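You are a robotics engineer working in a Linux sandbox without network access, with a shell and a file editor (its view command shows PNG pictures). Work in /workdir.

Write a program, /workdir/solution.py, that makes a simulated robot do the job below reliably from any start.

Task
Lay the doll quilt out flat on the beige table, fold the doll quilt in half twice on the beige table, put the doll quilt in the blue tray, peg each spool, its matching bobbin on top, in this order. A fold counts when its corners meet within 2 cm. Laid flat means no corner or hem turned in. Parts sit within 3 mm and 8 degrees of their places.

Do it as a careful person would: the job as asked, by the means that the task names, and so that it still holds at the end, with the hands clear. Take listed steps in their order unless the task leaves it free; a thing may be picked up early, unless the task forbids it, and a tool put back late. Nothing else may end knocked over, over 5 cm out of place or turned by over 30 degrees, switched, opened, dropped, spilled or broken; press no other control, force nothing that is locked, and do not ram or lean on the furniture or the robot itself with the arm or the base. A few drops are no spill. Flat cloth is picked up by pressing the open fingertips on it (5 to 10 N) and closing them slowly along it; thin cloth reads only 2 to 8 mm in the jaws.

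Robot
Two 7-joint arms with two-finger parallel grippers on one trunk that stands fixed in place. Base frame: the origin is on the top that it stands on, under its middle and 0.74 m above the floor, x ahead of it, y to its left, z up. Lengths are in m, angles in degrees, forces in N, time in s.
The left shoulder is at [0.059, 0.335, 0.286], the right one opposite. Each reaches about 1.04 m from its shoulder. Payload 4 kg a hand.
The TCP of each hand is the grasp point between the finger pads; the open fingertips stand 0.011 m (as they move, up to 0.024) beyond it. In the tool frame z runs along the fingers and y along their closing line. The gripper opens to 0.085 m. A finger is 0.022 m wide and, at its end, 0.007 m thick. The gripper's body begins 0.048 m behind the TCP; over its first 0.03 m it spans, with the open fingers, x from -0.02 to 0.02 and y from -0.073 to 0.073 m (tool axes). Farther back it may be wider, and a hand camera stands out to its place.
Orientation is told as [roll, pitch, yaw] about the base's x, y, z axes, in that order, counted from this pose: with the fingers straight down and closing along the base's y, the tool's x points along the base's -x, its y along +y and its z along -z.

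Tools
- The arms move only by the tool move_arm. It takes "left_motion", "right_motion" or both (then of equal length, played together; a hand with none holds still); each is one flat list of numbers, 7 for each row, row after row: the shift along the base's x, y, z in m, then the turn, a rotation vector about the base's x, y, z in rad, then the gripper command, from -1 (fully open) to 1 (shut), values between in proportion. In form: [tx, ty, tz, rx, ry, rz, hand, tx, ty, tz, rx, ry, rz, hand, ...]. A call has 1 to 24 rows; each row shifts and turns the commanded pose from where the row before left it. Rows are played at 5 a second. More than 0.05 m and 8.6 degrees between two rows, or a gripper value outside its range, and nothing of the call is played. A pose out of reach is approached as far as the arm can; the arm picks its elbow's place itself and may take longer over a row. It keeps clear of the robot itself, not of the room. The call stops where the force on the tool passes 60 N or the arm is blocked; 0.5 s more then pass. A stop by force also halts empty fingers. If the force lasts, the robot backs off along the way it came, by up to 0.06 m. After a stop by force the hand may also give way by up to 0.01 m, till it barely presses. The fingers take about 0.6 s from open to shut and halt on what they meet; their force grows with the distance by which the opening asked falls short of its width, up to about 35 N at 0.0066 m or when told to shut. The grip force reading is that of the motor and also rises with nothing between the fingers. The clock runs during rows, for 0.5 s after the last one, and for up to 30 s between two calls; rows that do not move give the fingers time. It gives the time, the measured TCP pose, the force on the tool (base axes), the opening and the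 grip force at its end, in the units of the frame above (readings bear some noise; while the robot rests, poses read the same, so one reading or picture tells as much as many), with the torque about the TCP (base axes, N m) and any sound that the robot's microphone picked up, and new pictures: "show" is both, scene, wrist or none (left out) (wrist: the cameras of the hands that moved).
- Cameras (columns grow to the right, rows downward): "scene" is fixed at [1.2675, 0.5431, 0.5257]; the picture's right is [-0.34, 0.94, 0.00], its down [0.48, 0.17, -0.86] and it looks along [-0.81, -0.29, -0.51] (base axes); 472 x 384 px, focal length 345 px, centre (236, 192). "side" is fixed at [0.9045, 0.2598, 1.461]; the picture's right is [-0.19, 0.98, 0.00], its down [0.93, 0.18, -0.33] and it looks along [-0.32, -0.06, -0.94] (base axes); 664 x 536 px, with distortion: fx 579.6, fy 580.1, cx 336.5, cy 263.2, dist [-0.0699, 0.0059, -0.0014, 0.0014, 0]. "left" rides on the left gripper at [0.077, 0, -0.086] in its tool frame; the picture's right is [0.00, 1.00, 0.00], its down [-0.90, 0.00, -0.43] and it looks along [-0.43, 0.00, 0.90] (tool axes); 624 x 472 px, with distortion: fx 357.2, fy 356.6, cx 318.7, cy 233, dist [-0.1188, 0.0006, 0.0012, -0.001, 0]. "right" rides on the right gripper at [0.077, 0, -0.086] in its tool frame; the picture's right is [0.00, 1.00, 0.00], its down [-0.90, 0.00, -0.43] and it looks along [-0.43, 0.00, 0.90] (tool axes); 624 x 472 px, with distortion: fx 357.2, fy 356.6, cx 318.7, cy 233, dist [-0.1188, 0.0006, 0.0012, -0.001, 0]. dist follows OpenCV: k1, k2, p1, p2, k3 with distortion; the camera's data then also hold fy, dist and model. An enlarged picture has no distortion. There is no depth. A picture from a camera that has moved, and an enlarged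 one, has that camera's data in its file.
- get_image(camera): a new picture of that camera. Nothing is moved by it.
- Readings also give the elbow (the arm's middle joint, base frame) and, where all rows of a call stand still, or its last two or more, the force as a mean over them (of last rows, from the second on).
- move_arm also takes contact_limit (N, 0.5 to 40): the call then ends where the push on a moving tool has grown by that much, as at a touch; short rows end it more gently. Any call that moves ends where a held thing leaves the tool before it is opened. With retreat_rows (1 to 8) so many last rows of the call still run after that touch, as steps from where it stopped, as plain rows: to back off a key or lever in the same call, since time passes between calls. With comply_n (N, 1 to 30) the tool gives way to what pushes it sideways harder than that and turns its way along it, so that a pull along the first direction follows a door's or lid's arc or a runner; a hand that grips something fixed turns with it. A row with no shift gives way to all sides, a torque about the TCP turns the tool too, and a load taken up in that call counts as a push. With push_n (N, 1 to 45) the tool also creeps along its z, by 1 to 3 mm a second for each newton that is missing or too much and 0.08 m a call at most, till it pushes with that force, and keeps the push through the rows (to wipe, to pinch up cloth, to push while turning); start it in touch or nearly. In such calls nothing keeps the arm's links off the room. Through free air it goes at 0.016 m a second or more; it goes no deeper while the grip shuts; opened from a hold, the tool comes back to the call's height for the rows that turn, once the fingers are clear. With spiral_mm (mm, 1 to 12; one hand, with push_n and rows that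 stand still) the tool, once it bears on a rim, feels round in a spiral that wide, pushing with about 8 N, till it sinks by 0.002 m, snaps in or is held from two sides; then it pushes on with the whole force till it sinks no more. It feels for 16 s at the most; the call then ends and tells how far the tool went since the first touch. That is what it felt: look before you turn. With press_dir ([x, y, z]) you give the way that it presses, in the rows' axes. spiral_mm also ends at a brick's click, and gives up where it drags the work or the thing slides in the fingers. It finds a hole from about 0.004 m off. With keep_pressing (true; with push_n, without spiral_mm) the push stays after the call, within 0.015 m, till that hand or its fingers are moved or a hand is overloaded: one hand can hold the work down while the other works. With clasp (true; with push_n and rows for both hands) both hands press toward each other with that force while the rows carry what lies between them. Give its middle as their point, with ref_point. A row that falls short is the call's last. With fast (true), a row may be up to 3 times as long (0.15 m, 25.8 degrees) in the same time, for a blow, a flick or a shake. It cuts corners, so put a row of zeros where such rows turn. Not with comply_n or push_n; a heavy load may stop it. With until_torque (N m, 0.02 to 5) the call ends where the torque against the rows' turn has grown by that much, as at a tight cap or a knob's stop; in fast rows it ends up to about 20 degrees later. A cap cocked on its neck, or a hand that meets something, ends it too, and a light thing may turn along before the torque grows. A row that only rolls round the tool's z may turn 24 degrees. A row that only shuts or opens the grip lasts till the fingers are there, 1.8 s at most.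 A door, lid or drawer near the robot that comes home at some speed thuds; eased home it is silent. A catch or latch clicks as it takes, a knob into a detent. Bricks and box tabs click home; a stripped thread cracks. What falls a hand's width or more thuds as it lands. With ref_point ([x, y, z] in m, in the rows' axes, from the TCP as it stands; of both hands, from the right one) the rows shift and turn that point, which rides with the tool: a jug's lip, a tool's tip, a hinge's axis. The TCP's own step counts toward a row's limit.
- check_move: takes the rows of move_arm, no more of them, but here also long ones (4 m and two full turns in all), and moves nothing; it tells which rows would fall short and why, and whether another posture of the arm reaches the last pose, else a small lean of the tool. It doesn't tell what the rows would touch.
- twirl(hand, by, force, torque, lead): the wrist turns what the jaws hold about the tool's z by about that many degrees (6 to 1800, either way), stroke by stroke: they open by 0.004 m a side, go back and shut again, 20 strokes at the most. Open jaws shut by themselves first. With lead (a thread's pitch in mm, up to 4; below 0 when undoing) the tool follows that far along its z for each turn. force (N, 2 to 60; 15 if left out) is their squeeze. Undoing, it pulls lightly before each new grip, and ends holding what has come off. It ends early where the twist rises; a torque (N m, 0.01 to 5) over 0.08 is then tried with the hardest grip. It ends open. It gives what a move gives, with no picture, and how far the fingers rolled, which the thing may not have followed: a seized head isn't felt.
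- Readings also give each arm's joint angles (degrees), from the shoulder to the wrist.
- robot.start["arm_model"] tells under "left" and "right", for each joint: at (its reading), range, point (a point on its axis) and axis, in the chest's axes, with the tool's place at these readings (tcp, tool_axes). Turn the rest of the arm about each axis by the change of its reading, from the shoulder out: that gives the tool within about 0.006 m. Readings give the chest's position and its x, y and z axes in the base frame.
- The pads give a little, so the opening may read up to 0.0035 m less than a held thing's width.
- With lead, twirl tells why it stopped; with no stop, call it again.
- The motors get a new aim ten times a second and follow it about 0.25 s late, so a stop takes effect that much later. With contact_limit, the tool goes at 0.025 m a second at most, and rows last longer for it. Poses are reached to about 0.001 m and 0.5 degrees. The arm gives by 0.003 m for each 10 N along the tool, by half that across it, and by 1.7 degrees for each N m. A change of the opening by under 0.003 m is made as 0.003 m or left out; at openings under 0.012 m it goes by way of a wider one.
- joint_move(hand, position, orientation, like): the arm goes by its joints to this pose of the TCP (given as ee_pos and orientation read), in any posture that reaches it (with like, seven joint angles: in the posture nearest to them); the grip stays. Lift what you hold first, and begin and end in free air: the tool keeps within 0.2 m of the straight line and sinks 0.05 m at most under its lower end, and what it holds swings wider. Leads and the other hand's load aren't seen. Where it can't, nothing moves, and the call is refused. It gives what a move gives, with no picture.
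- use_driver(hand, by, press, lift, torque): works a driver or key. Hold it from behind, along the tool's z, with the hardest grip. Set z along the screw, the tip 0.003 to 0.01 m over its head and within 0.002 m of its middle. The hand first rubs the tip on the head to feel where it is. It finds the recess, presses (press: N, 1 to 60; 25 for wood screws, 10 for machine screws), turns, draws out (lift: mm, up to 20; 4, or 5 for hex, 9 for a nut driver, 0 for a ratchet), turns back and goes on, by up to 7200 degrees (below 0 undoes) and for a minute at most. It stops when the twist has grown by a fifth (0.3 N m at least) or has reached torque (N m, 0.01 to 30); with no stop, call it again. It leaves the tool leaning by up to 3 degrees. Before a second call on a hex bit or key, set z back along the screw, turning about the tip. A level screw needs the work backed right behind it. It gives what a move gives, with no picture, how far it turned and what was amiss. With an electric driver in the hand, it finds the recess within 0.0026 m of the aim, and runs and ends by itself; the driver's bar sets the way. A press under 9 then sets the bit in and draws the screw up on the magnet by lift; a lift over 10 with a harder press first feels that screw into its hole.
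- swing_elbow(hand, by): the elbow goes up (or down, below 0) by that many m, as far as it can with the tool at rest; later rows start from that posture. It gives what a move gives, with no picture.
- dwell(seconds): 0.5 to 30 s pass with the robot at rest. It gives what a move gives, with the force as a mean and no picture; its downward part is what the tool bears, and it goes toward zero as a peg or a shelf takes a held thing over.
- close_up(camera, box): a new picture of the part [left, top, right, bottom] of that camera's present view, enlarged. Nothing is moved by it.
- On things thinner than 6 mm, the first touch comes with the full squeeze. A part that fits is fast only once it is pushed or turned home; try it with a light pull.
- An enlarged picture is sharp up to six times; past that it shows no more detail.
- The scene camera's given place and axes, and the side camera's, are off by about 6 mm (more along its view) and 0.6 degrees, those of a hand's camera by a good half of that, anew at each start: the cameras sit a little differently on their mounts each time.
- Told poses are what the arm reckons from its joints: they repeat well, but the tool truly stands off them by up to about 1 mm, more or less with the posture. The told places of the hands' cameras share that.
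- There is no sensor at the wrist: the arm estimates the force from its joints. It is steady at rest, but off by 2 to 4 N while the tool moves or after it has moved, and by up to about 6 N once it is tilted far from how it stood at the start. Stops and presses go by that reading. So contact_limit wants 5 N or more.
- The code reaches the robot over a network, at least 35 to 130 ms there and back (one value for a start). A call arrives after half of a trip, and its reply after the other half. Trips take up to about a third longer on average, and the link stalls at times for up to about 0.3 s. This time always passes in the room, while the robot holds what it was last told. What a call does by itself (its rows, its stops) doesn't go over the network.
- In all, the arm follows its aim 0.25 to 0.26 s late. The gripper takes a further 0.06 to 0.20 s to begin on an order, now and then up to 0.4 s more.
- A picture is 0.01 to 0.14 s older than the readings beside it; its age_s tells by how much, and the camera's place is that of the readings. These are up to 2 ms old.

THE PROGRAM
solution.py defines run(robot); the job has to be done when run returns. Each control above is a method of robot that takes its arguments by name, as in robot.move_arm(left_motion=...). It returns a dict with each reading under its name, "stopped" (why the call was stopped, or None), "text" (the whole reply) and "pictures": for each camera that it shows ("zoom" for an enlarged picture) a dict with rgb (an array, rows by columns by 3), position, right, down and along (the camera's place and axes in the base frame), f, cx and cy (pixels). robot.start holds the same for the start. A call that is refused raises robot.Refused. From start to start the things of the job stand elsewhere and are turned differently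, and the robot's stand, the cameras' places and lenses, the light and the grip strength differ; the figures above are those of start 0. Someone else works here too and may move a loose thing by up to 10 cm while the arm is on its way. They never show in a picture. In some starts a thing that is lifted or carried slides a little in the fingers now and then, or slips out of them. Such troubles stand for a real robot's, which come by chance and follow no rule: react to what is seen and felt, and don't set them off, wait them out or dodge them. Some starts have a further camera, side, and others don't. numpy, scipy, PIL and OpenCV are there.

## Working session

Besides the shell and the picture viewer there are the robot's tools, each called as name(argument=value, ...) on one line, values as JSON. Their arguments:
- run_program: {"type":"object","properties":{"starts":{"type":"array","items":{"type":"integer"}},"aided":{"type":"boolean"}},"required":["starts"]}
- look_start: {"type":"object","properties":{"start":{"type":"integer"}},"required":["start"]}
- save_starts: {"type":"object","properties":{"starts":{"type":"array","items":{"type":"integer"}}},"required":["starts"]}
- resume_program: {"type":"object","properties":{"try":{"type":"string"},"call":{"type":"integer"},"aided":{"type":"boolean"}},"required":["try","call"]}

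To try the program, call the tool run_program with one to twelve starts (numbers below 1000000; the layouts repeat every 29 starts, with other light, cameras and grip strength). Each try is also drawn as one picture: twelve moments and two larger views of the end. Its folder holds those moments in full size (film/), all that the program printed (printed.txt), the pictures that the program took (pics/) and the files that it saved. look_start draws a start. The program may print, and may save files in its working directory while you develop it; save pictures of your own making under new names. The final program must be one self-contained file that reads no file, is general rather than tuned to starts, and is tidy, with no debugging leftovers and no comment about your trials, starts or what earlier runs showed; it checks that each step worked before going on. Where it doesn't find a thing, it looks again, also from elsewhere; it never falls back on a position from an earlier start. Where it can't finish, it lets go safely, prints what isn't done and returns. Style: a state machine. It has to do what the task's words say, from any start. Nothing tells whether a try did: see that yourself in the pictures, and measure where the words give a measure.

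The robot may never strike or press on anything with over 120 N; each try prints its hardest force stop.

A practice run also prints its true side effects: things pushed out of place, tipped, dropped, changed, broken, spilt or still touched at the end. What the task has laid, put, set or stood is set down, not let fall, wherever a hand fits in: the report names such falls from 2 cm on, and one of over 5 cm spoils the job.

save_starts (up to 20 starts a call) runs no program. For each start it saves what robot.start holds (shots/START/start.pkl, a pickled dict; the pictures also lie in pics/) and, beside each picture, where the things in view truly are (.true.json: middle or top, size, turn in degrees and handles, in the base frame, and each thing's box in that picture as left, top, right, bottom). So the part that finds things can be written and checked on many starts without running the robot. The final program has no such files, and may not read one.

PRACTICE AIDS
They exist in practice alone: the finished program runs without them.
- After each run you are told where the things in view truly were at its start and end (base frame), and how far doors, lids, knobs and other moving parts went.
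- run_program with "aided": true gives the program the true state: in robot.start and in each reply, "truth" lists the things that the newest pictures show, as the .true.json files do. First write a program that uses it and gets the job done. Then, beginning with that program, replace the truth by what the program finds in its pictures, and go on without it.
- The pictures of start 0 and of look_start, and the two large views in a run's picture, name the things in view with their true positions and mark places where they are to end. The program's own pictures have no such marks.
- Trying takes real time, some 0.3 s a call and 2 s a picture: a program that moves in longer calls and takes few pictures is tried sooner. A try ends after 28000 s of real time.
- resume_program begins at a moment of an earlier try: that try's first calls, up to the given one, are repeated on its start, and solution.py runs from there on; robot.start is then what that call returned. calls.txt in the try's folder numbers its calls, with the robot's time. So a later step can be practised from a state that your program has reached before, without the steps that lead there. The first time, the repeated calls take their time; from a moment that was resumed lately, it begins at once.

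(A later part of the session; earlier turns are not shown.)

```bash
cd /workdir; for s in 42 43 45 46 47 49 51; do echo "--- $s"; awk '/== FOLD_ONCE/{f=1} f' runs/075_start$s/log.txt | grep -v "pic \|mount\|tray\|stand\|board" | cut -c1-200 | head -14; done
```

```text
--- 42
 396.2 == FOLD_ONCE  real 1169 calls 230 j3 [15.4, -28.1] elbow v 0.120
 401.2 drift [ 0.0016 -0.0036] 0.02
 401.2 drift [ 0.0028 -0.0034] 0.02
 404.0    touch gaps [0.0505, 0.0502] R [418.0, -284.0] 22 Q [(583, 37, 1), (249, 25, 9), (251, -306, 1), (582, -295, 1)] open 0.99 top 0.009 pair 332 all 477
 411.5    closed gaps [0.0026, 0.002] R [419.0, -284.0] 25 Q [(557, 42, 1), (270, 27, 9), (272, -307, 1), (566, -292, 1)] open 0.87 top 0.019 pair 295 all 451
 418.2    carried gaps [0.0023, 0.002] R [246.0, -418.0] 31 Q [(397, -100, 1), (395, -105, 1), (397, -441, 4), (397, -435, 4)] open 0.50 top 0.025 pair 6 all 340
 422.1    released gaps [0.0502, 0.0502] R [247.0, -428.0] 200 Q [(398, -101, 1), (395, -105, 1), (397, -441, 4), (397, -434, 4)] open 0.52 top 0.010 pair 6 all 339
 422.1 == FOLD_TWICE  real 1248 calls 240 j3 [-19.5, -6.7] elbow v 0.135
 431.4 quilt area 0.492 flat False box [0.1696 0.337 ] 44.8 hem 0.68 Q [(398, -101, 1), (395, -105, 1), (397, -441, 4), (397, -434, 4)] open 0.52 top 0.010 pair 6 all 339
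 436.4 drift [ 0.0024 -0.0038] 0.02
 439.5    touch gaps [0.0851, 0.0851] R [317.0, -362.0] 13 Q [(398, -101, 1), (395, -105, 1), (397, -441, 4), (397, -434, 4)] open 0.52 top 0.010 pair 6 all 339
 441.3    slid gaps [0.0851, 0.0851] R [317.0, -421.0] 12 Q [(395, -156, 1), (392, -158, 1), (400, -493, -5), (400, -488, 1)] open 0.51 top 0.008 pair 8 all 337
 442.2 drift [-0.0014  0.0028] 0.04
 442.2 TAKE lean 0 lane 0.317 edge u 0.338 end v -0.494
--- 43
 213.0 == FOLD_ONCE  real 523 calls 128 j3 [10.5, 11.4] elbow v 0.127
 219.1 drift [-0.0002  0.0026] 0.01
 219.1 drift [-0.0004  0.0024] 0.04
 222.3    touch gaps [0.05, 0.0504] R [427.0, -295.0] 22 Q [(598, 13, 1), (585, -318, 1), (261, -312, 1), (264, 16, 7)] open 0.99 top 0.008 pair 331 all 468
 230.5    closed gaps [0.0023, 0.0021] R [428.0, -295.0] 25 Q [(578, 16, 1), (571, -316, 1), (281, -315, 1), (282, 16, 8)] open 0.89 top 0.017 pair 296 all 445
 236.9    carried gaps [0.0023, 0.0021] R [229.0, -415.0] 29 Q [(382, -103, 2), (377, -435, 2), (380, -437, 1), (378, -101, 1)] open 0.48 top 0.023 pair 4 all 336
 240.8    released gaps [0.05, 0.0496] R [229.0, -428.0] 201 Q [(382, -103, 3), (378, -434, 2), (380, -437, 1), (378, -101, 1)] open 0.51 top 0.007 pair 5 all 336
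 240.8 == FOLD_TWICE  real 595 calls 138 j3 [-22.1, 27.7] elbow v 0.132
 257.8 quilt area 0.471 flat False box [0.1679 0.3338] 44.9 hem 0.58 Q [(382, -103, 3), (378, -434, 2), (380, -437, 1), (378, -101, 1)] open 0.51 top 0.007 pair 5 all 336
 267.7 drift [-0.0016  0.0032] 0.04
 270.9    touch gaps [0.0853, 0.0853] R [299.0, -357.0] 12 Q [(382, -103, 3), (378, -434, 2), (380, -437, 1), (378, -101, 1)] open 0.51 top 0.007 pair 5 all 336
 272.9    slid gaps [0.0853, 0.0853] R [300.0, -422.0] 12 Q [(385, -168, 4), (378, -494, -11), (381, -494, -13), (383, -165, 1)] open 0.49 top 0.009 pair 5 all 330
 273.9 drift [-0.0004  0.0014] 0.04
 273.9 TAKE lean 0 lane 0.3 edge u 0.321 end v -0.4957
--- 45
 250.9 == FOLD_ONCE  real 707 calls 141 j3 [24.3, -10.6] elbow v 0.101
 256.8 drift [ 0.0008 -0.0026] 0.03
 256.8 drift [ 0.0012 -0.0016] 0.02
 259.7    touch gaps [0.0499, 0.0504] R [415.0, -290.0] 22 Q [(588, 27, 1), (253, 25, 6), (248, -303, 1), (579, -309, 1)] open 1.00 top 0.007 pair 335 all 474
 267.3    closed gaps [0.0023, 0.0048] R [417.0, -290.0] 25 Q [(569, 23, 1), (283, 20, 5), (275, -312, 1), (556, -312, 1)] open 0.85 top 0.024 pair 286 all 446
 273.9    carried gaps [0.0021, 0.0021] R [228.0, -416.0] 30 Q [(381, -112, 1), (373, -110, 1), (357, -445, 4), (348, -424, 2)] open 0.47 top 0.026 pair 23 all 335
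 277.6    released gaps [0.0504, 0.0504] R [228.0, -428.0] 200 Q [(377, -112, 1), (369, -110, 1), (371, -441, 4), (361, -422, 3)] open 0.48 top 0.033 pair 21 all 330
 277.6 == FOLD_TWICE  real 783 calls 151 j3 [-10.6, 10.3] elbow v 0.136
 292.2 quilt area 0.465 flat False box [0.1668 0.3323] 45.6 hem 0.68 Q [(377, -112, 1), (369, -110, 1), (371, -441, 4), (361, -422, 3)] open 0.48 top 0.033 pair 21 all 330
 301.4 drift [-0.0062  0.0004] 0.3
 304.7    touch gaps [0.0851, 0.0851] R [299.0, -360.0] 12 Q [(377, -112, 1), (369, -110, 1), (372, -441, 5), (363, -422, 3)] open 0.48 top 0.029 pair 21 all 331
 306.7    slid gaps [0.0851, 0.0851] R [300.0, -422.0] 12 Q [(380, -170, 1), (373, -168, 1), (374, -501, -6), (365, -484, 0)] open 0.48 top 0.028 pair 21 all 333
 307.8 drift [0.002  0.0046] 0.21
 307.8 TAKE lean 0 lane 0.3 edge u 0.327 end v -0.4952
--- 46
 448.8 == FOLD_ONCE  real 1350 calls 243 j3 [10.9, 4.1] elbow v 0.127
 453.4 drift [0.0026 0.0004] 0.02
 453.4 drift [0.0014 0.0004] 0.03
 456.3    touch gaps [0.0499, 0.0503] R [443.0, -331.0] 22 Q [(605, -346, 1), (280, -342, 8), (264, -18, 5), (593, -14, 3)] open 0.98 top 0.008 pair 328 all 472
 463.9    closed gaps [0.002, 0.0039] R [444.0, -331.0] 26 Q [(590, -348, 1), (303, -346, 8), (285, -18, 3), (575, -16, 2)] open 0.87 top 0.025 pair 290 all 449
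 470.5    carried gaps [0.002, 0.002] R [277.0, -416.0] 29 Q [(426, -437, 1), (426, -427, 1), (420, -95, 1), (427, -105, 2)] open 0.49 top 0.024 pair 12 all 342
 474.7    released gaps [0.0507, 0.0499] R [277.0, -428.0] 199 Q [(426, -437, 1), (426, -427, 1), (421, -95, 1), (428, -105, 2)] open 0.50 top 0.016 pair 12 all 342
 474.7 == FOLD_TWICE  real 1417 calls 253 j3 [-13.5, 25.4] elbow v 0.139
 485.3 quilt area 0.493 flat False box [0.1676 0.343 ] 44.8 hem 0.67 Q [(426, -437, 1), (426, -427, 1), (421, -95, 1), (428, -105, 2)] open 0.50 top 0.016 pair 12 all 342
 490.3 drift [-0.0002  0.0016] 0.02
 493.5    touch gaps [0.085, 0.085] R [348.0, -360.0] 13 Q [(426, -437, 1), (426, -427, 1), (421, -95, 1), (428, -105, 2)] open 0.50 top 0.016 pair 12 all 342
 495.5    slid gaps [0.085, 0.0854] R [349.0, -421.0] 12 Q [(426, -490, -14), (425, -482, -11), (427, -156, 1), (433, -165, 2)] open 0.50 top 0.016 pair 11 all 335
 496.4 drift [0.0004 0.0006] 0.02
 496.4 TAKE lean 3 lane 0.349 edge u 0.369 end v -0.4969
--- 47
 197.0 == FOLD_ONCE  real 558 calls 110 j3 [13.6, -19.2] elbow v 0.121
 202.5 drift [ 0.0014 -0.0034] 0.01
 202.5 drift [ 0.0034 -0.0026] 0.02
 205.5    touch gaps [0.0504, 0.0504] R [442.0, -363.0] 22 Q [(615, -49, 1), (286, -41, 1), (276, -377, 2), (610, -375, 1)] open 0.98 top 0.006 pair 334 all 471
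 210.1    closed gaps [0.002, 0.002] R [444.0, -362.0] 25 Q [(596, -45, 2), (303, -53, 1), (319, -390, 2), (595, -377, 1)] open 0.86 top 0.019 pair 293 all 443
 216.3    carried gaps [0.002, 0.002] R [229.0, -417.0] 30 Q [(380, -103, 4), (378, -107, 1), (364, -445, 1), (373, -436, 1)] open 0.49 top 0.023 pair 13 all 342
 219.6    released gaps [0.0496, 0.0504] R [229.0, -429.0] 200 Q [(379, -103, 4), (377, -107, 1), (378, -436, 1), (386, -426, 1)] open 0.52 top 0.019 pair 13 all 332
 219.6 == FOLD_TWICE  real 614 calls 119 j3 [-13.1, 5.1] elbow v 0.135
 235.9 quilt area 0.488 flat False box [0.1682 0.3361] 45.5 hem 0.66 Q [(379, -103, 4), (377, -107, 1), (378, -436, 1), (386, -426, 1)] open 0.52 top 0.019 pair 13 all 332
 245.8 drift [ 0.0016 -0.0006] 0.04
 249.0    touch gaps [0.0852, 0.0852] R [305.0, -361.0] 12 Q [(379, -103, 4), (377, -107, 1), (378, -436, 1), (386, -426, 1)] open 0.52 top 0.018 pair 13 all 332
 251.0    slid gaps [0.0852, 0.0852] R [305.0, -421.0] 12 Q [(366, -153, 4), (364, -156, 1), (380, -487, -11), (390, -483, 0)] open 0.51 top 0.018 pair 15 all 335
 252.0 drift [-0.0012  0.0016] 0.03
 252.0 TAKE lean 0 lane 0.3 edge u 0.327 end v -0.495
--- 49
 408.2 == FOLD_ONCE  real 1248 calls 217 j3 [11.2, -1.5] elbow v 0.127
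 414.1 drift [-0.0012  0.0006] 0.02
 414.1 drift [-0.0024  0.0006] 0.04
 417.5    touch gaps [0.0499, 0.0504] R [436.0, -358.0] 22 Q [(600, -380, 1), (272, -373, 1), (264, -44, 1), (592, -62, 18)] open 0.97 top 0.018 pair 328 all 475
 424.7    closed gaps [0.0021, 0.0037] R [438.0, -359.0] 26 Q [(585, -380, 1), (292, -375, 1), (284, -44, 1), (573, -58, 19)] open 0.87 top 0.023 pair 293 all 451
 430.8    carried gaps [0.0021, 0.0021] R [235.0, -414.0] 31 Q [(383, -437, 1), (385, -430, 1), (380, -96, 5), (380, -115, 20)] open 0.48 top 0.024 pair 24 all 341
 435.1    released gaps [0.0504, 0.0508] R [234.0, -428.0] 200 Q [(383, -437, 1), (385, -430, 1), (380, -97, 7), (379, -116, 20)] open 0.50 top 0.020 pair 23 all 340
 435.1 == FOLD_TWICE  real 1321 calls 227 j3 [-14.7, 19.1] elbow v 0.133
 451.4 quilt area 0.498 flat False box [0.1679 0.3409] 44.8 hem 0.67 Q [(383, -437, 1), (385, -430, 1), (380, -97, 7), (379, -116, 20)] open 0.50 top 0.020 pair 23 all 340
 460.4 drift [-0.0018  0.0024] 0.03
 463.6    touch gaps [0.0851, 0.0851] R [305.0, -359.0] 12 Q [(383, -437, 1), (385, -430, 1), (380, -97, 7), (379, -116, 20)] open 0.50 top 0.020 pair 23 all 340
 465.6    slid gaps [0.0851, 0.0851] R [305.0, -421.0] 12 Q [(385, -491, -15), (386, -486, -10), (383, -158, 7), (382, -177, 20)] open 0.50 top 0.020 pair 23 all 334
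 466.5 drift [-0.0004  0.0016] 0.02
 466.5 TAKE lean 0 lane 0.306 edge u 0.326 end v -0.4956
--- 51
 299.5 == FOLD_ONCE  real 751 calls 175 j3 [14.4, -20.8] elbow v 0.121
 305.4 drift [ 0.0026 -0.0056] 0.01
 305.4 drift [ 0.0034 -0.0044] 0.02
 308.1    touch gaps [0.0504, 0.0504] R [395.0, -289.0] 23 Q [(573, 24, 1), (548, -291, 21), (229, -307, 1), (240, 25, 1)] open 0.95 top 0.021 pair 332 all 477
 315.7    closed gaps [0.0023, 0.0023] R [396.0, -289.0] 25 Q [(552, 28, 1), (532, -291, 21), (249, -311, 1), (260, 22, 1)] open 0.87 top 0.021 pair 292 all 455
 322.4    carried gaps [0.0023, 0.0023] R [248.0, -415.0] 31 Q [(400, -99, 1), (389, -419, 22), (397, -439, 4), (386, -105, 1)] open 0.48 top 0.027 pair 28 all 340
 326.7    released gaps [0.05, 0.0504] R [248.0, -429.0] 199 Q [(400, -99, 1), (389, -419, 22), (397, -439, 4), (386, -105, 1)] open 0.50 top 0.022 pair 28 all 340
 326.7 == FOLD_TWICE  real 831 calls 185 j3 [-20.5, -10.7] elbow v 0.135
 335.9 quilt area 0.481 flat False box [0.1686 0.338 ] 44.5 hem 0.68 Q [(400, -99, 1), (389, -419, 22), (397, -439, 4), (386, -105, 1)] open 0.50 top 0.022 pair 28 all 340
 341.6 drift [ 0.0034 -0.0046] 0.02
 344.8    touch gaps [0.0848, 0.0851] R [319.0, -360.0] 13 Q [(400, -99, 1), (389, -419, 22), (397, -440, 4), (386, -105, 1)] open 0.50 top 0.022 pair 29 all 341
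 346.7    slid gaps [0.0848, 0.0851] R [319.0, -421.0] 12 Q [(409, -159, 1), (388, -479, 22), (397, -499, -1), (396, -163, 1)] open 0.50 top 0.022 pair 32 all 340
 347.7 drift [-0.001   0.0016] 0.02
 347.7 TAKE lean 0 lane 0.319 edge u 0.339 end v -0.4952
```

```bash
cd /workdir; dev/fl.sh 075; ls runs/075_start46 | head -30; grep -n "STOP\|MISHAP" runs/075_start*/log.txt | cut -c1-220
```

```text
075_start41: SURVEY@0 CLEAR@7 .25 D .26 L(.285,0.57) .31 L(.395,0.23) .45 L(.32,1.0) .39 L(.311,1.0) .36 D .27 L(.307,0.31) .50 L(.279,1.0) .71 L(.289,1.0) .73 L(.28,1.0) .79 S .87 L(.3,1.0) .74 S .75 L(.274,0.93) .83 S .88 L(.3,1.0) .74 L(.28,1.0) 568.3 END real 1715 calls 296
075_start42: SURVEY@0 CLEAR@7 .27 D .29 L(.326,0.84) .41 L(.394,0.84) .32 L(.265,0.78) .71 L(.299,0.98) .76 S .96 W .96 L(.331,1.0) .80 L(.312,1.0) .79 S .80 L(.329,1.0) .84 S .98F I .98F FOLD_ONCE@230 FOLD_TWICE@240 .49 [170x337 6] STOW@260 .25 [174x171 19] CHECK_TRAY@280 .26 [175x179 12] PEG@284 510.9 END real 1510 calls 284
075_start43: SURVEY@0 CLEAR@7 .31 D .39 L(.286,0.59) <the left hand has no cloth> .38 L(.281,0.59) .60 L(.295,1.0) .85 S .95F I .96F FOLD_ONCE@128 FOLD_TWICE@138 .47 [168x334 5] STOW@160 .24 [171x168 10] CHECK_TRAY@185 .24 [174x167 14] PEG@189 358.1 END real 890 calls 189
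075_start44: SURVEY@0 CLEAR@7 .23 D .32 L(.249,0.78) .31 L(.255,0.59) .28 L(.265,0.78) .27 L(.275,0.77) .22 D .33 L(.293,0.96) .36 L(.306,0.86) .40 L(.304,0.87) .37 D .27 L(.254,0.17) .31 L(.386,0.01) .25 L(.267,0.64) SWING .38 L(.289,1.0) .34 D .33 L(.326,0.14) .29 L(.239,0.96) SWING 677.5 END real 2482 calls 335
075_start45: SURVEY@0 CLEAR@7 .26 D .36 L(.271,0.32) .39 L(.339,0.03) .51 L(.311,0.89) .72 L(.327,1.0) .81 S .97F I .97F FOLD_ONCE@141 FOLD_TWICE@151 .46 [167x332 21] STOW@173 .24 [172x168 156] CHECK_TRAY@193 .24 [181x173 150] PEG@197 378.3 END real 1087 calls 197
075_start46: SURVEY@0 CLEAR@7 .26 D .25 D .19 D SWING .32 L(.276,0.66) .27 L(.262,0.13) .24 D .33 L(.314,0.92) .32 L(.372,0.86) <stopped in row 6 (right hand): the force on the tool passed > .41 L(.308,1.0) .83 S .94 I .94 S .95F I .95F FOLD_ONCE@243 FOLD_TWICE@253 .49 [168x343 12] STOW@273 .24 [168x170 20] CHECK_TRAY@293 .22 [186x169 22] PEG@297 564.8 END real 1718 calls 297
075_start47: SURVEY@0 CLEAR@6 SWING .29 D <the left hand has no cloth> .28 D .37 L(.247,0.32) .53 L(.323,1.0) .78 S .97F I .97F FOLD_ONCE@110 FOLD_TWICE@119 .48 [168x336 13] STOW@141 .26 [183x175 33] CHECK_TRAY@161 .23 [194x167 66] PEG@165 320.1 END real 882 calls 165
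075_start48: SURVEY@0 CLEAR@7 .26 D .27 D .34 L(.324,0.1) .43 L(.294,1.0) SWING .38 L(.3,1.0) .33 L(.317,0.72) .36 D .31 L(.344,0.12) .40 L(.306,0.91) .40 D .33 L(.346,0.06) .40 L(.304,1.0) .40 L(.297,1.0) .35 D .38 L(.251,0.2) .55 L(.325,1.0) .90 S 610.0 END real 1903 calls 295
075_start49: SURVEY@0 CLEAR@6 SWING .24 D .35 L(.292,0.1) .32 L(.306,0.14) .32 D .24 D SWING .35 L(.227,0.59) .28 L(.302,0.04) .43 L(.324,1.0) .78 S .80 L(.331,1.0) .84 S .97F I .96F FOLD_ONCE@217 FOLD_TWICE@227 .49 [168x341 23] STOW@249 .25 [169x169 12] CHECK_TRAY@270 .26 [175x173 11] PEG@274 535.1 END real 1599 calls 274
075_start50: SURVEY@0 CLEAR@7 .26 D .22 D .19 D .28 L(.23,0.02) .27 L(.232,0.0) .18 D .28 L(.279,0.38) .34 L(.312,0.15) .38 D .48 L(.286,1.0) .62 L(.285,0.92) .78 S .89 S .91 L(.328,0.95) .83 S .97 W .97F I 627.3 END real 1766 calls 322
075_start51: SURVEY@0 CLEAR@7 .27 D .28 D .40 L(.282,0.11) .55 L(.307,1.0) .89 S .94 W .94 I .94 S .96F I .96F FOLD_ONCE@175 FOLD_TWICE@185 .48 [169x338 28] STOW@205 .25 [171x172 41] CHECK_TRAY@225 .25 [198x169 53] PEG@229 414.7 END real 1099 calls 229
075_start52: SURVEY@0 SWING CLEAR@13 .30 D .34 D .29 L(.243,0.0) .27 L(.283,0.0) .36 D .24 L(.27,0.61) .25 L(.304,0.73) .24 L(.289,0.76) .23 L(.303,1.0) .26 D .23 D .24 D .23 D .38 L(.246,0.96) .76 S .92 S .92 S 609.6 END real 1925 calls 297
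calls.txt
film
film.png
log.txt
pics
printed.txt
q004.jpg
q006.jpg
q008.jpg
q010.jpg
q013.jpg
q017.jpg
q020.jpg
q024.jpg
q028.jpg
q032.jpg
q036.jpg
q045.jpg
q052.jpg
q061.jpg
q069.jpg
q075.jpg
q079.jpg
solution.py
state_000.pkl
state_007.pkl
state_018.pkl
state_031.pkl
state_045.pkl
state_063.pkl
runs/075_start42/log.txt:273: 510.9 STOPPED by harness
runs/075_start43/log.txt:54:  80.5 MISHAP the left hand has no cloth
runs/075_start43/log.txt:190: 358.1 STOPPED by harness
runs/075_start45/log.txt:195: 378.3 STOPPED by harness
runs/075_start46/log.txt:126: 291.0    STOP stopped in row 6 (right hand): the force on the tool passed its limit at 66 N (the readings are from after the stop); the commanded pose is now the me
runs/075_start46/log.txt:127: 291.0 MISHAP stopped in row 6 (right hand): the force on the tool passed its limit at 66 N (the readings are from after the stop); the commanded pose is now the measured one
runs/075_start46/log.txt:283: 564.8 STOPPED by harness
runs/075_start47/log.txt:29:  33.4 MISHAP the left hand has no cloth
runs/075_start47/log.txt:175: 320.1 STOPPED by harness
runs/075_start49/log.txt:258: 535.1 STOPPED by harness
runs/075_start51/log.txt:223: 414.7 STOPPED by harness
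```

```bash
cd /workdir; cat dev/qm.py; python3 dev/qm.py 075 6 330 44 48; ls /tmp/*.png /tmp/*.jpg 2>/dev/null | head; grep -h "closed\|SPREAD\|DRAPE\|quilt area" runs/075_start48/log.txt | cut -c1-130
```

```text
import sys,glob,cv2,numpy as np
sys.path.insert(0,'/workdir/dev'); from mont import mont
# qm.py run cols size starts... : one row of quilt plans per start
run,cols,size=sys.argv[1],int(sys.argv[2]),int(sys.argv[3]); ims=[];lab=[]
for s in sys.argv[4:]:
    s,_,skip=s.partition(':'); fs=sorted(glob.glob('/workdir/runs/%s_start%s/q*.jpg'%(run,s)))[int(skip or 0):][:cols]
    ims+=[cv2.imread(f)[15:-15,15:-15] for f in fs]+[np.zeros((9,9,3),np.uint8)]*(cols-len(fs)); lab+=[s+' '+f[-7:-4] for f in fs]+['']*(cols-len(fs))
cv2.imwrite('/tmp/m.png',mont(ims,cols,size,size,lab))
/tmp/m.png
/tmp/m1.png
/tmp/m23.png
  22.8 quilt area 0.269 flat False box [0.1809 0.2277] 63.1 hem 0.48 Q [(778, -49, 8), (741, -123, 1), (642, 31, 1), (805, 77, 2)]
  22.8 DRAPE 0 0.718 -0.139
  33.5    closed j3 [-3, -22] gaps [0.0048, 0.0851] Fz [9.2, -0.1] Q [(788, -45, 11), (760, -111, 0), (610, 4, 1), (803, 82, 2)] o
  54.6 quilt area 0.279 flat False box [0.1718 0.2609] 58.2 hem 0.51 Q [(334, -206, 13), (308, -278, 18), (400, -327, 8), (337, -8
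  54.6 DRAPE 0 0.321 -0.12
  67.9    closed j3 [36, 18] gaps [0.0019, 0.0851] Fz [6.2, -0.4] Q [(330, -204, 12), (305, -277, 18), (400, -327, 7), (319, -110,
  90.6 quilt area 0.348 flat False box [0.1635 0.3775] 14.1 hem 0.37 Q [(382, -173, 17), (400, -40, 3), (424, -158, 4), (268, -359
  90.6 SPREAD 0.324 0.1 [(np.float64(0.434), np.float64(-0.084), np.float64(0.0)), (np.float64(0.279), np.float64(-0.315), np.floa
 100.9    closed j3 [15, -7] gaps [0.0035, 0.0026] Fz [9.5, 7.7] Q [(380, -177, 14), (437, -74, 8), (428, -163, 1), (279, -356, 38
 133.4 quilt area 0.431 flat False box [0.4228 0.2175] 43.1 hem 0.60 Q [(415, -214, 10), (601, -27, 6), (449, -200, 1), (209, -6, 
 133.4 SPREAD 0.294 1.0 [(np.float64(0.425), np.float64(-0.169), np.float64(0.0)), (np.float64(0.25), np.float64(0.003), np.float6
 144.9    closed j3 [-9, 7] gaps [0.0035, 0.0029] Fz [6.6, 7.8] Q [(454, -171, 12), (603, -26, 4), (465, -187, 16), (239, 28, 1)] 
 169.5 quilt area 0.388 flat False box [0.3759 0.2235] 89.1 hem 0.61 Q [(533, -362, 8), (489, -130, 1), (551, -337, 6), (244, -340
 169.5 SPREAD 0.3 1.0 [(np.float64(0.526), np.float64(-0.325), np.float64(0.0)), (np.float64(0.272), np.float64(-0.309), np.float6
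 178.5    closed j3 [-3, -2] gaps [0.0029, 0.0032] Fz [7.9, 6.4] Q [(537, -321, 0), (490, -129, 1), (564, -305, 21), (249, -286, 1
 202.8 quilt area 0.335 flat False box [0.318  0.2463] 52.8 hem 0.52 Q [(536, -342, 1), (489, -145, 1), (561, -332, 14), (247, -34
 202.8 SPREAD 0.317 0.72 [(np.float64(0.541), np.float64(-0.301), np.float64(0.0)), (np.float64(0.271), np.float64(-0.315), np.flo
 212.8    closed j3 [2, -9] gaps [0.0051, 0.0112] Fz [9.9, 6.8] Q [(534, -292, 0), (489, -144, 1), (559, -289, 1), (248, -308, 8)]
 240.5 quilt area 0.365 flat False box [0.3883 0.1901] 77.2 hem 0.61 Q [(519, -376, 6), (537, -187, 1), (556, -346, 1), (228, -358
 240.5 DRAPE 1 0.534 -0.169
 253.5    closed j3 [14, 15] gaps [0.0032, 0.0851] Fz [9.7, 0.6] Q [(519, -376, 5), (530, -218, 0), (556, -346, 1), (228, -355, 3)
 275.0 quilt area 0.315 flat False box [0.3634 0.1628] 83.4 hem 0.37 Q [(418, -151, 1), (280, -322, 1), (373, -204, 1), (549, -126
 275.0 SPREAD 0.344 0.12 [(np.float64(0.523), np.float64(-0.127), np.float64(0.0)), (np.float64(0.271), np.float64(-0.288), np.flo
 283.4    closed j3 [14, -6] gaps [0.0019, 0.009] Fz [7.9, 9.7] Q [(414, -148, 1), (234, -293, 0), (368, -202, 1), (522, -89, 5)] 
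 311.5 quilt area 0.405 flat False box [0.3965 0.223 ] 55.3 hem 0.50 Q [(350, -135, 8), (211, -320, 5), (310, -185, 1), (605, -306
 311.5 SPREAD 0.306 0.91 [(np.float64(0.567), np.float64(-0.322), np.float64(0.0)), (np.float64(0.355), np.float64(-0.173), np.flo
 321.8    closed j3 [9, -5] gaps [0.0058, 0.0032] Fz [9.0, 7.6] Q [(333, -165, 1), (211, -320, 5), (310, -184, 1), (581, -335, 3)]
 343.2 quilt area 0.403 flat False box [0.3723 0.2281] 89.2 hem 0.48 Q [(310, -10, 1), (315, -251, 1), (298, -66, 19), (591, -24, 
 343.2 DRAPE 1 0.341 -0.26
 357.2    closed j3 [-11, 15] gaps [0.0029, 0.0851] Fz [9.6, -0.3] Q [(310, -10, 1), (341, -233, 0), (297, -66, 19), (591, -24, 4)
 379.1 quilt area 0.330 flat False box [0.3692 0.1497] 84.8 hem 0.32 Q [(400, -197, 1), (296, -327, 1), (325, -237, 1), (547, -107
 379.1 SPREAD 0.346 0.06 [(np.float64(0.517), np.float64(-0.132), np.float64(0.0)), (np.float64(0.275), np.float64(-0.309), np.flo
 388.3    closed j3 [10, -6] gaps [0.0026, 0.0035] Fz [7.4, 9.2] Q [(400, -196, 1), (267, -291, 0), (322, -236, 1), (527, -90, 18)
 416.9 quilt area 0.407 flat False box [0.4034 0.2155] 54.1 hem 0.60 Q [(381, -139, 14), (260, -359, 1), (350, -159, 12), (634, -3
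 416.9 SPREAD 0.304 1.0 [(np.float64(0.595), np.float64(-0.323), np.float64(0.0)), (np.float64(0.386), np.float64(-0.176), np.floa
 426.9    closed j3 [6, -4] gaps [0.0032, 0.0029] Fz [6.5, 7.0] Q [(366, -168, 10), (260, -359, 1), (345, -171, 16), (610, -344, 1
 453.4 quilt area 0.400 flat False box [0.3813 0.2185] 87.1 hem 0.61 Q [(315, -8, 1), (313, -248, 1), (289, -42, 15), (610, -19, 1
 453.4 SPREAD 0.297 1.0 [(np.float64(0.583), np.float64(-0.05), np.float64(0.0)), (np.float64(0.334), np.float64(-0.043), np.float
 462.4    closed j3 [6, -9] gaps [0.0048, 0.0019] Fz [7.3, 9.4] Q [(313, -58, 0), (313, -248, 1), (293, -71, 12), (603, -52, 2)] o
 488.1 quilt area 0.359 flat False box [0.3109 0.2547] 42.9 hem 0.40 Q [(308, -20, 1), (276, -260, 17), (284, -19, 8), (593, -23, 
 488.1 DRAPE 1 0.309 -0.232
 502.4    closed j3 [-20, 16] gaps [0.0016, 0.0851] Fz [6.8, 1.1] Q [(305, -21, 1), (279, -231, 17), (279, -28, 7), (592, -22, 1)]
 524.4 quilt area 0.385 flat False box [0.3354 0.191 ] 84.5 hem 0.28 Q [(473, -100, 1), (330, -338, 1), (385, -243, 2), (424, -52,
 524.4 SPREAD 0.251 0.2 [(np.float64(0.486), np.float64(-0.159), np.float64(-1.5573230824589004)), (np.float64(0.318), np.float64(
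 533.1    closed j3 [2, -6] gaps [0.0061, 0.0035] Fz [8.7, 8.9] Q [(466, -97, 1), (313, -314, 1), (383, -240, 4), (416, -55, 1)] o
 559.6 quilt area 0.551 flat False box [0.3383 0.2242] 42.2 hem 0.68 Q [(546, -331, 1), (291, -378, 1), (226, -168, 1), (547, -201
 559.6 SPREAD 0.325 1.0 [(np.float64(0.527), np.float64(-0.224), np.float64(0.0)), (np.float64(0.25), np.float64(-0.204), np.float
 568.2    closed j3 [5, -5] gaps [0.0026, 0.0029] Fz [9.5, 10.3] Q [(546, -332, 1), (291, -378, 1), (225, -209, 1), (547, -243, 12
 590.3 quilt area 0.906 flat False box [0.3352 0.3254] 45.6 hem 1.00 Q [(595, -316, 1), (277, -311, 1), (263, -14, 1), (590, 6, 11
```

```bash
cd /workdir; python3 dev/qm.py 075 6 330 48 48:6 48:12 44:2 44:8
```

```text
(no output)
```

View /tmp/m.png

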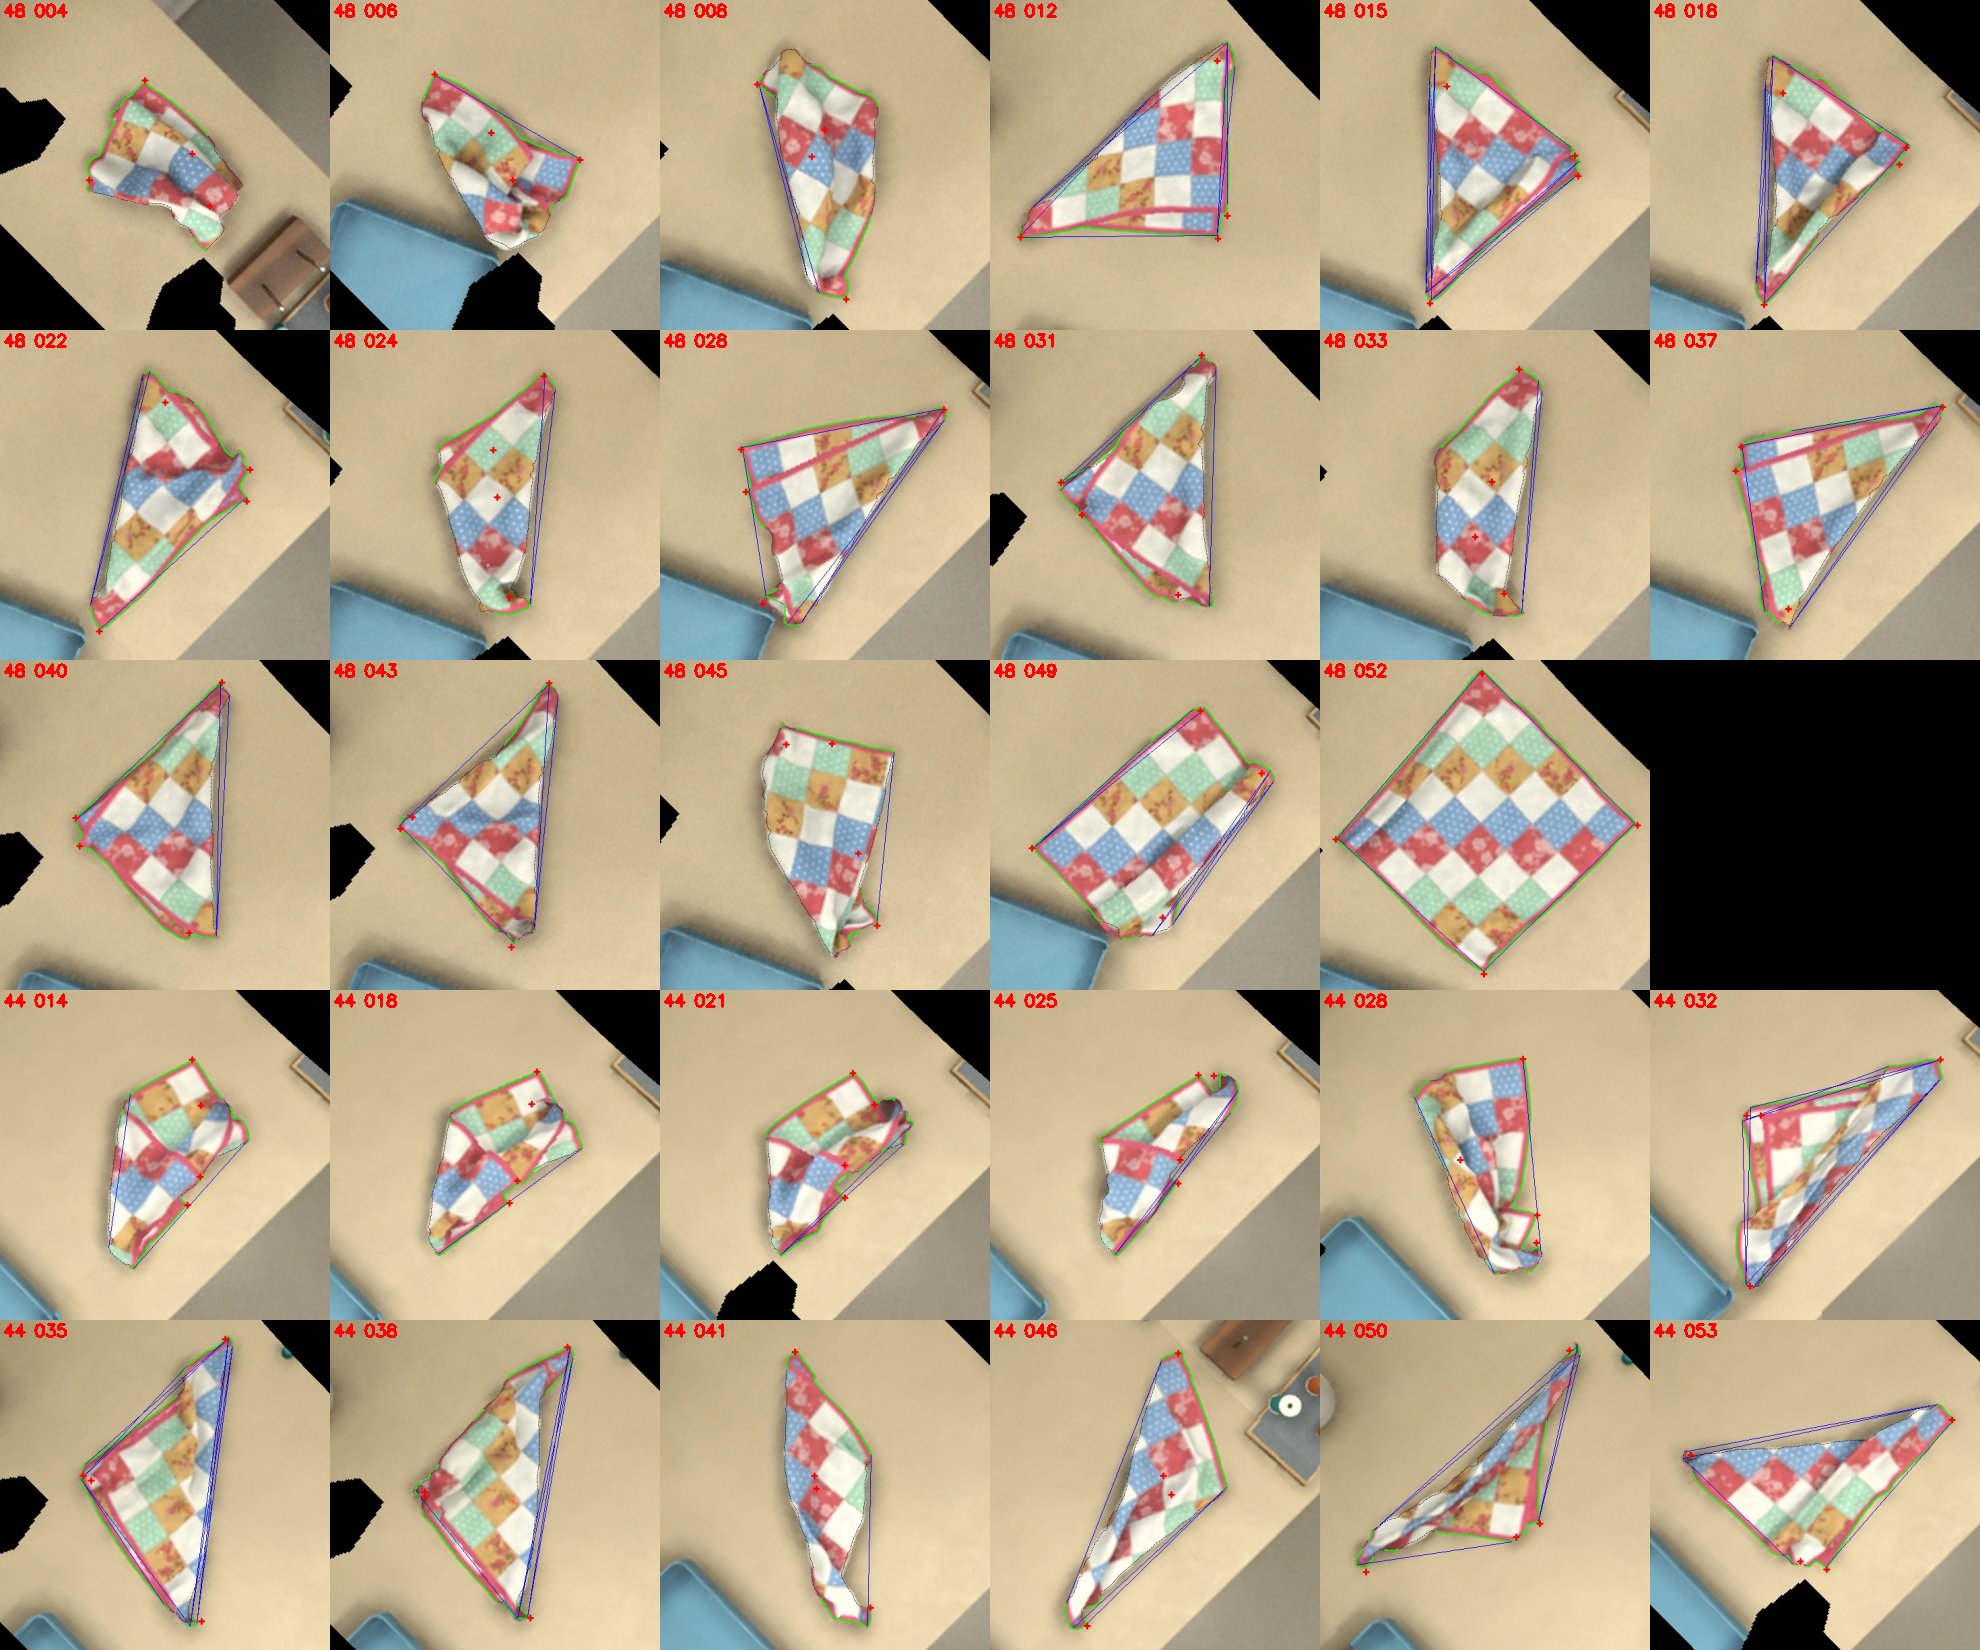

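```bash
cd /workdir; python3 dev/qm.py 075 6 330 41:6 41:12 42:4 50:10 52:3 52:12
```

```text
(no output)
```

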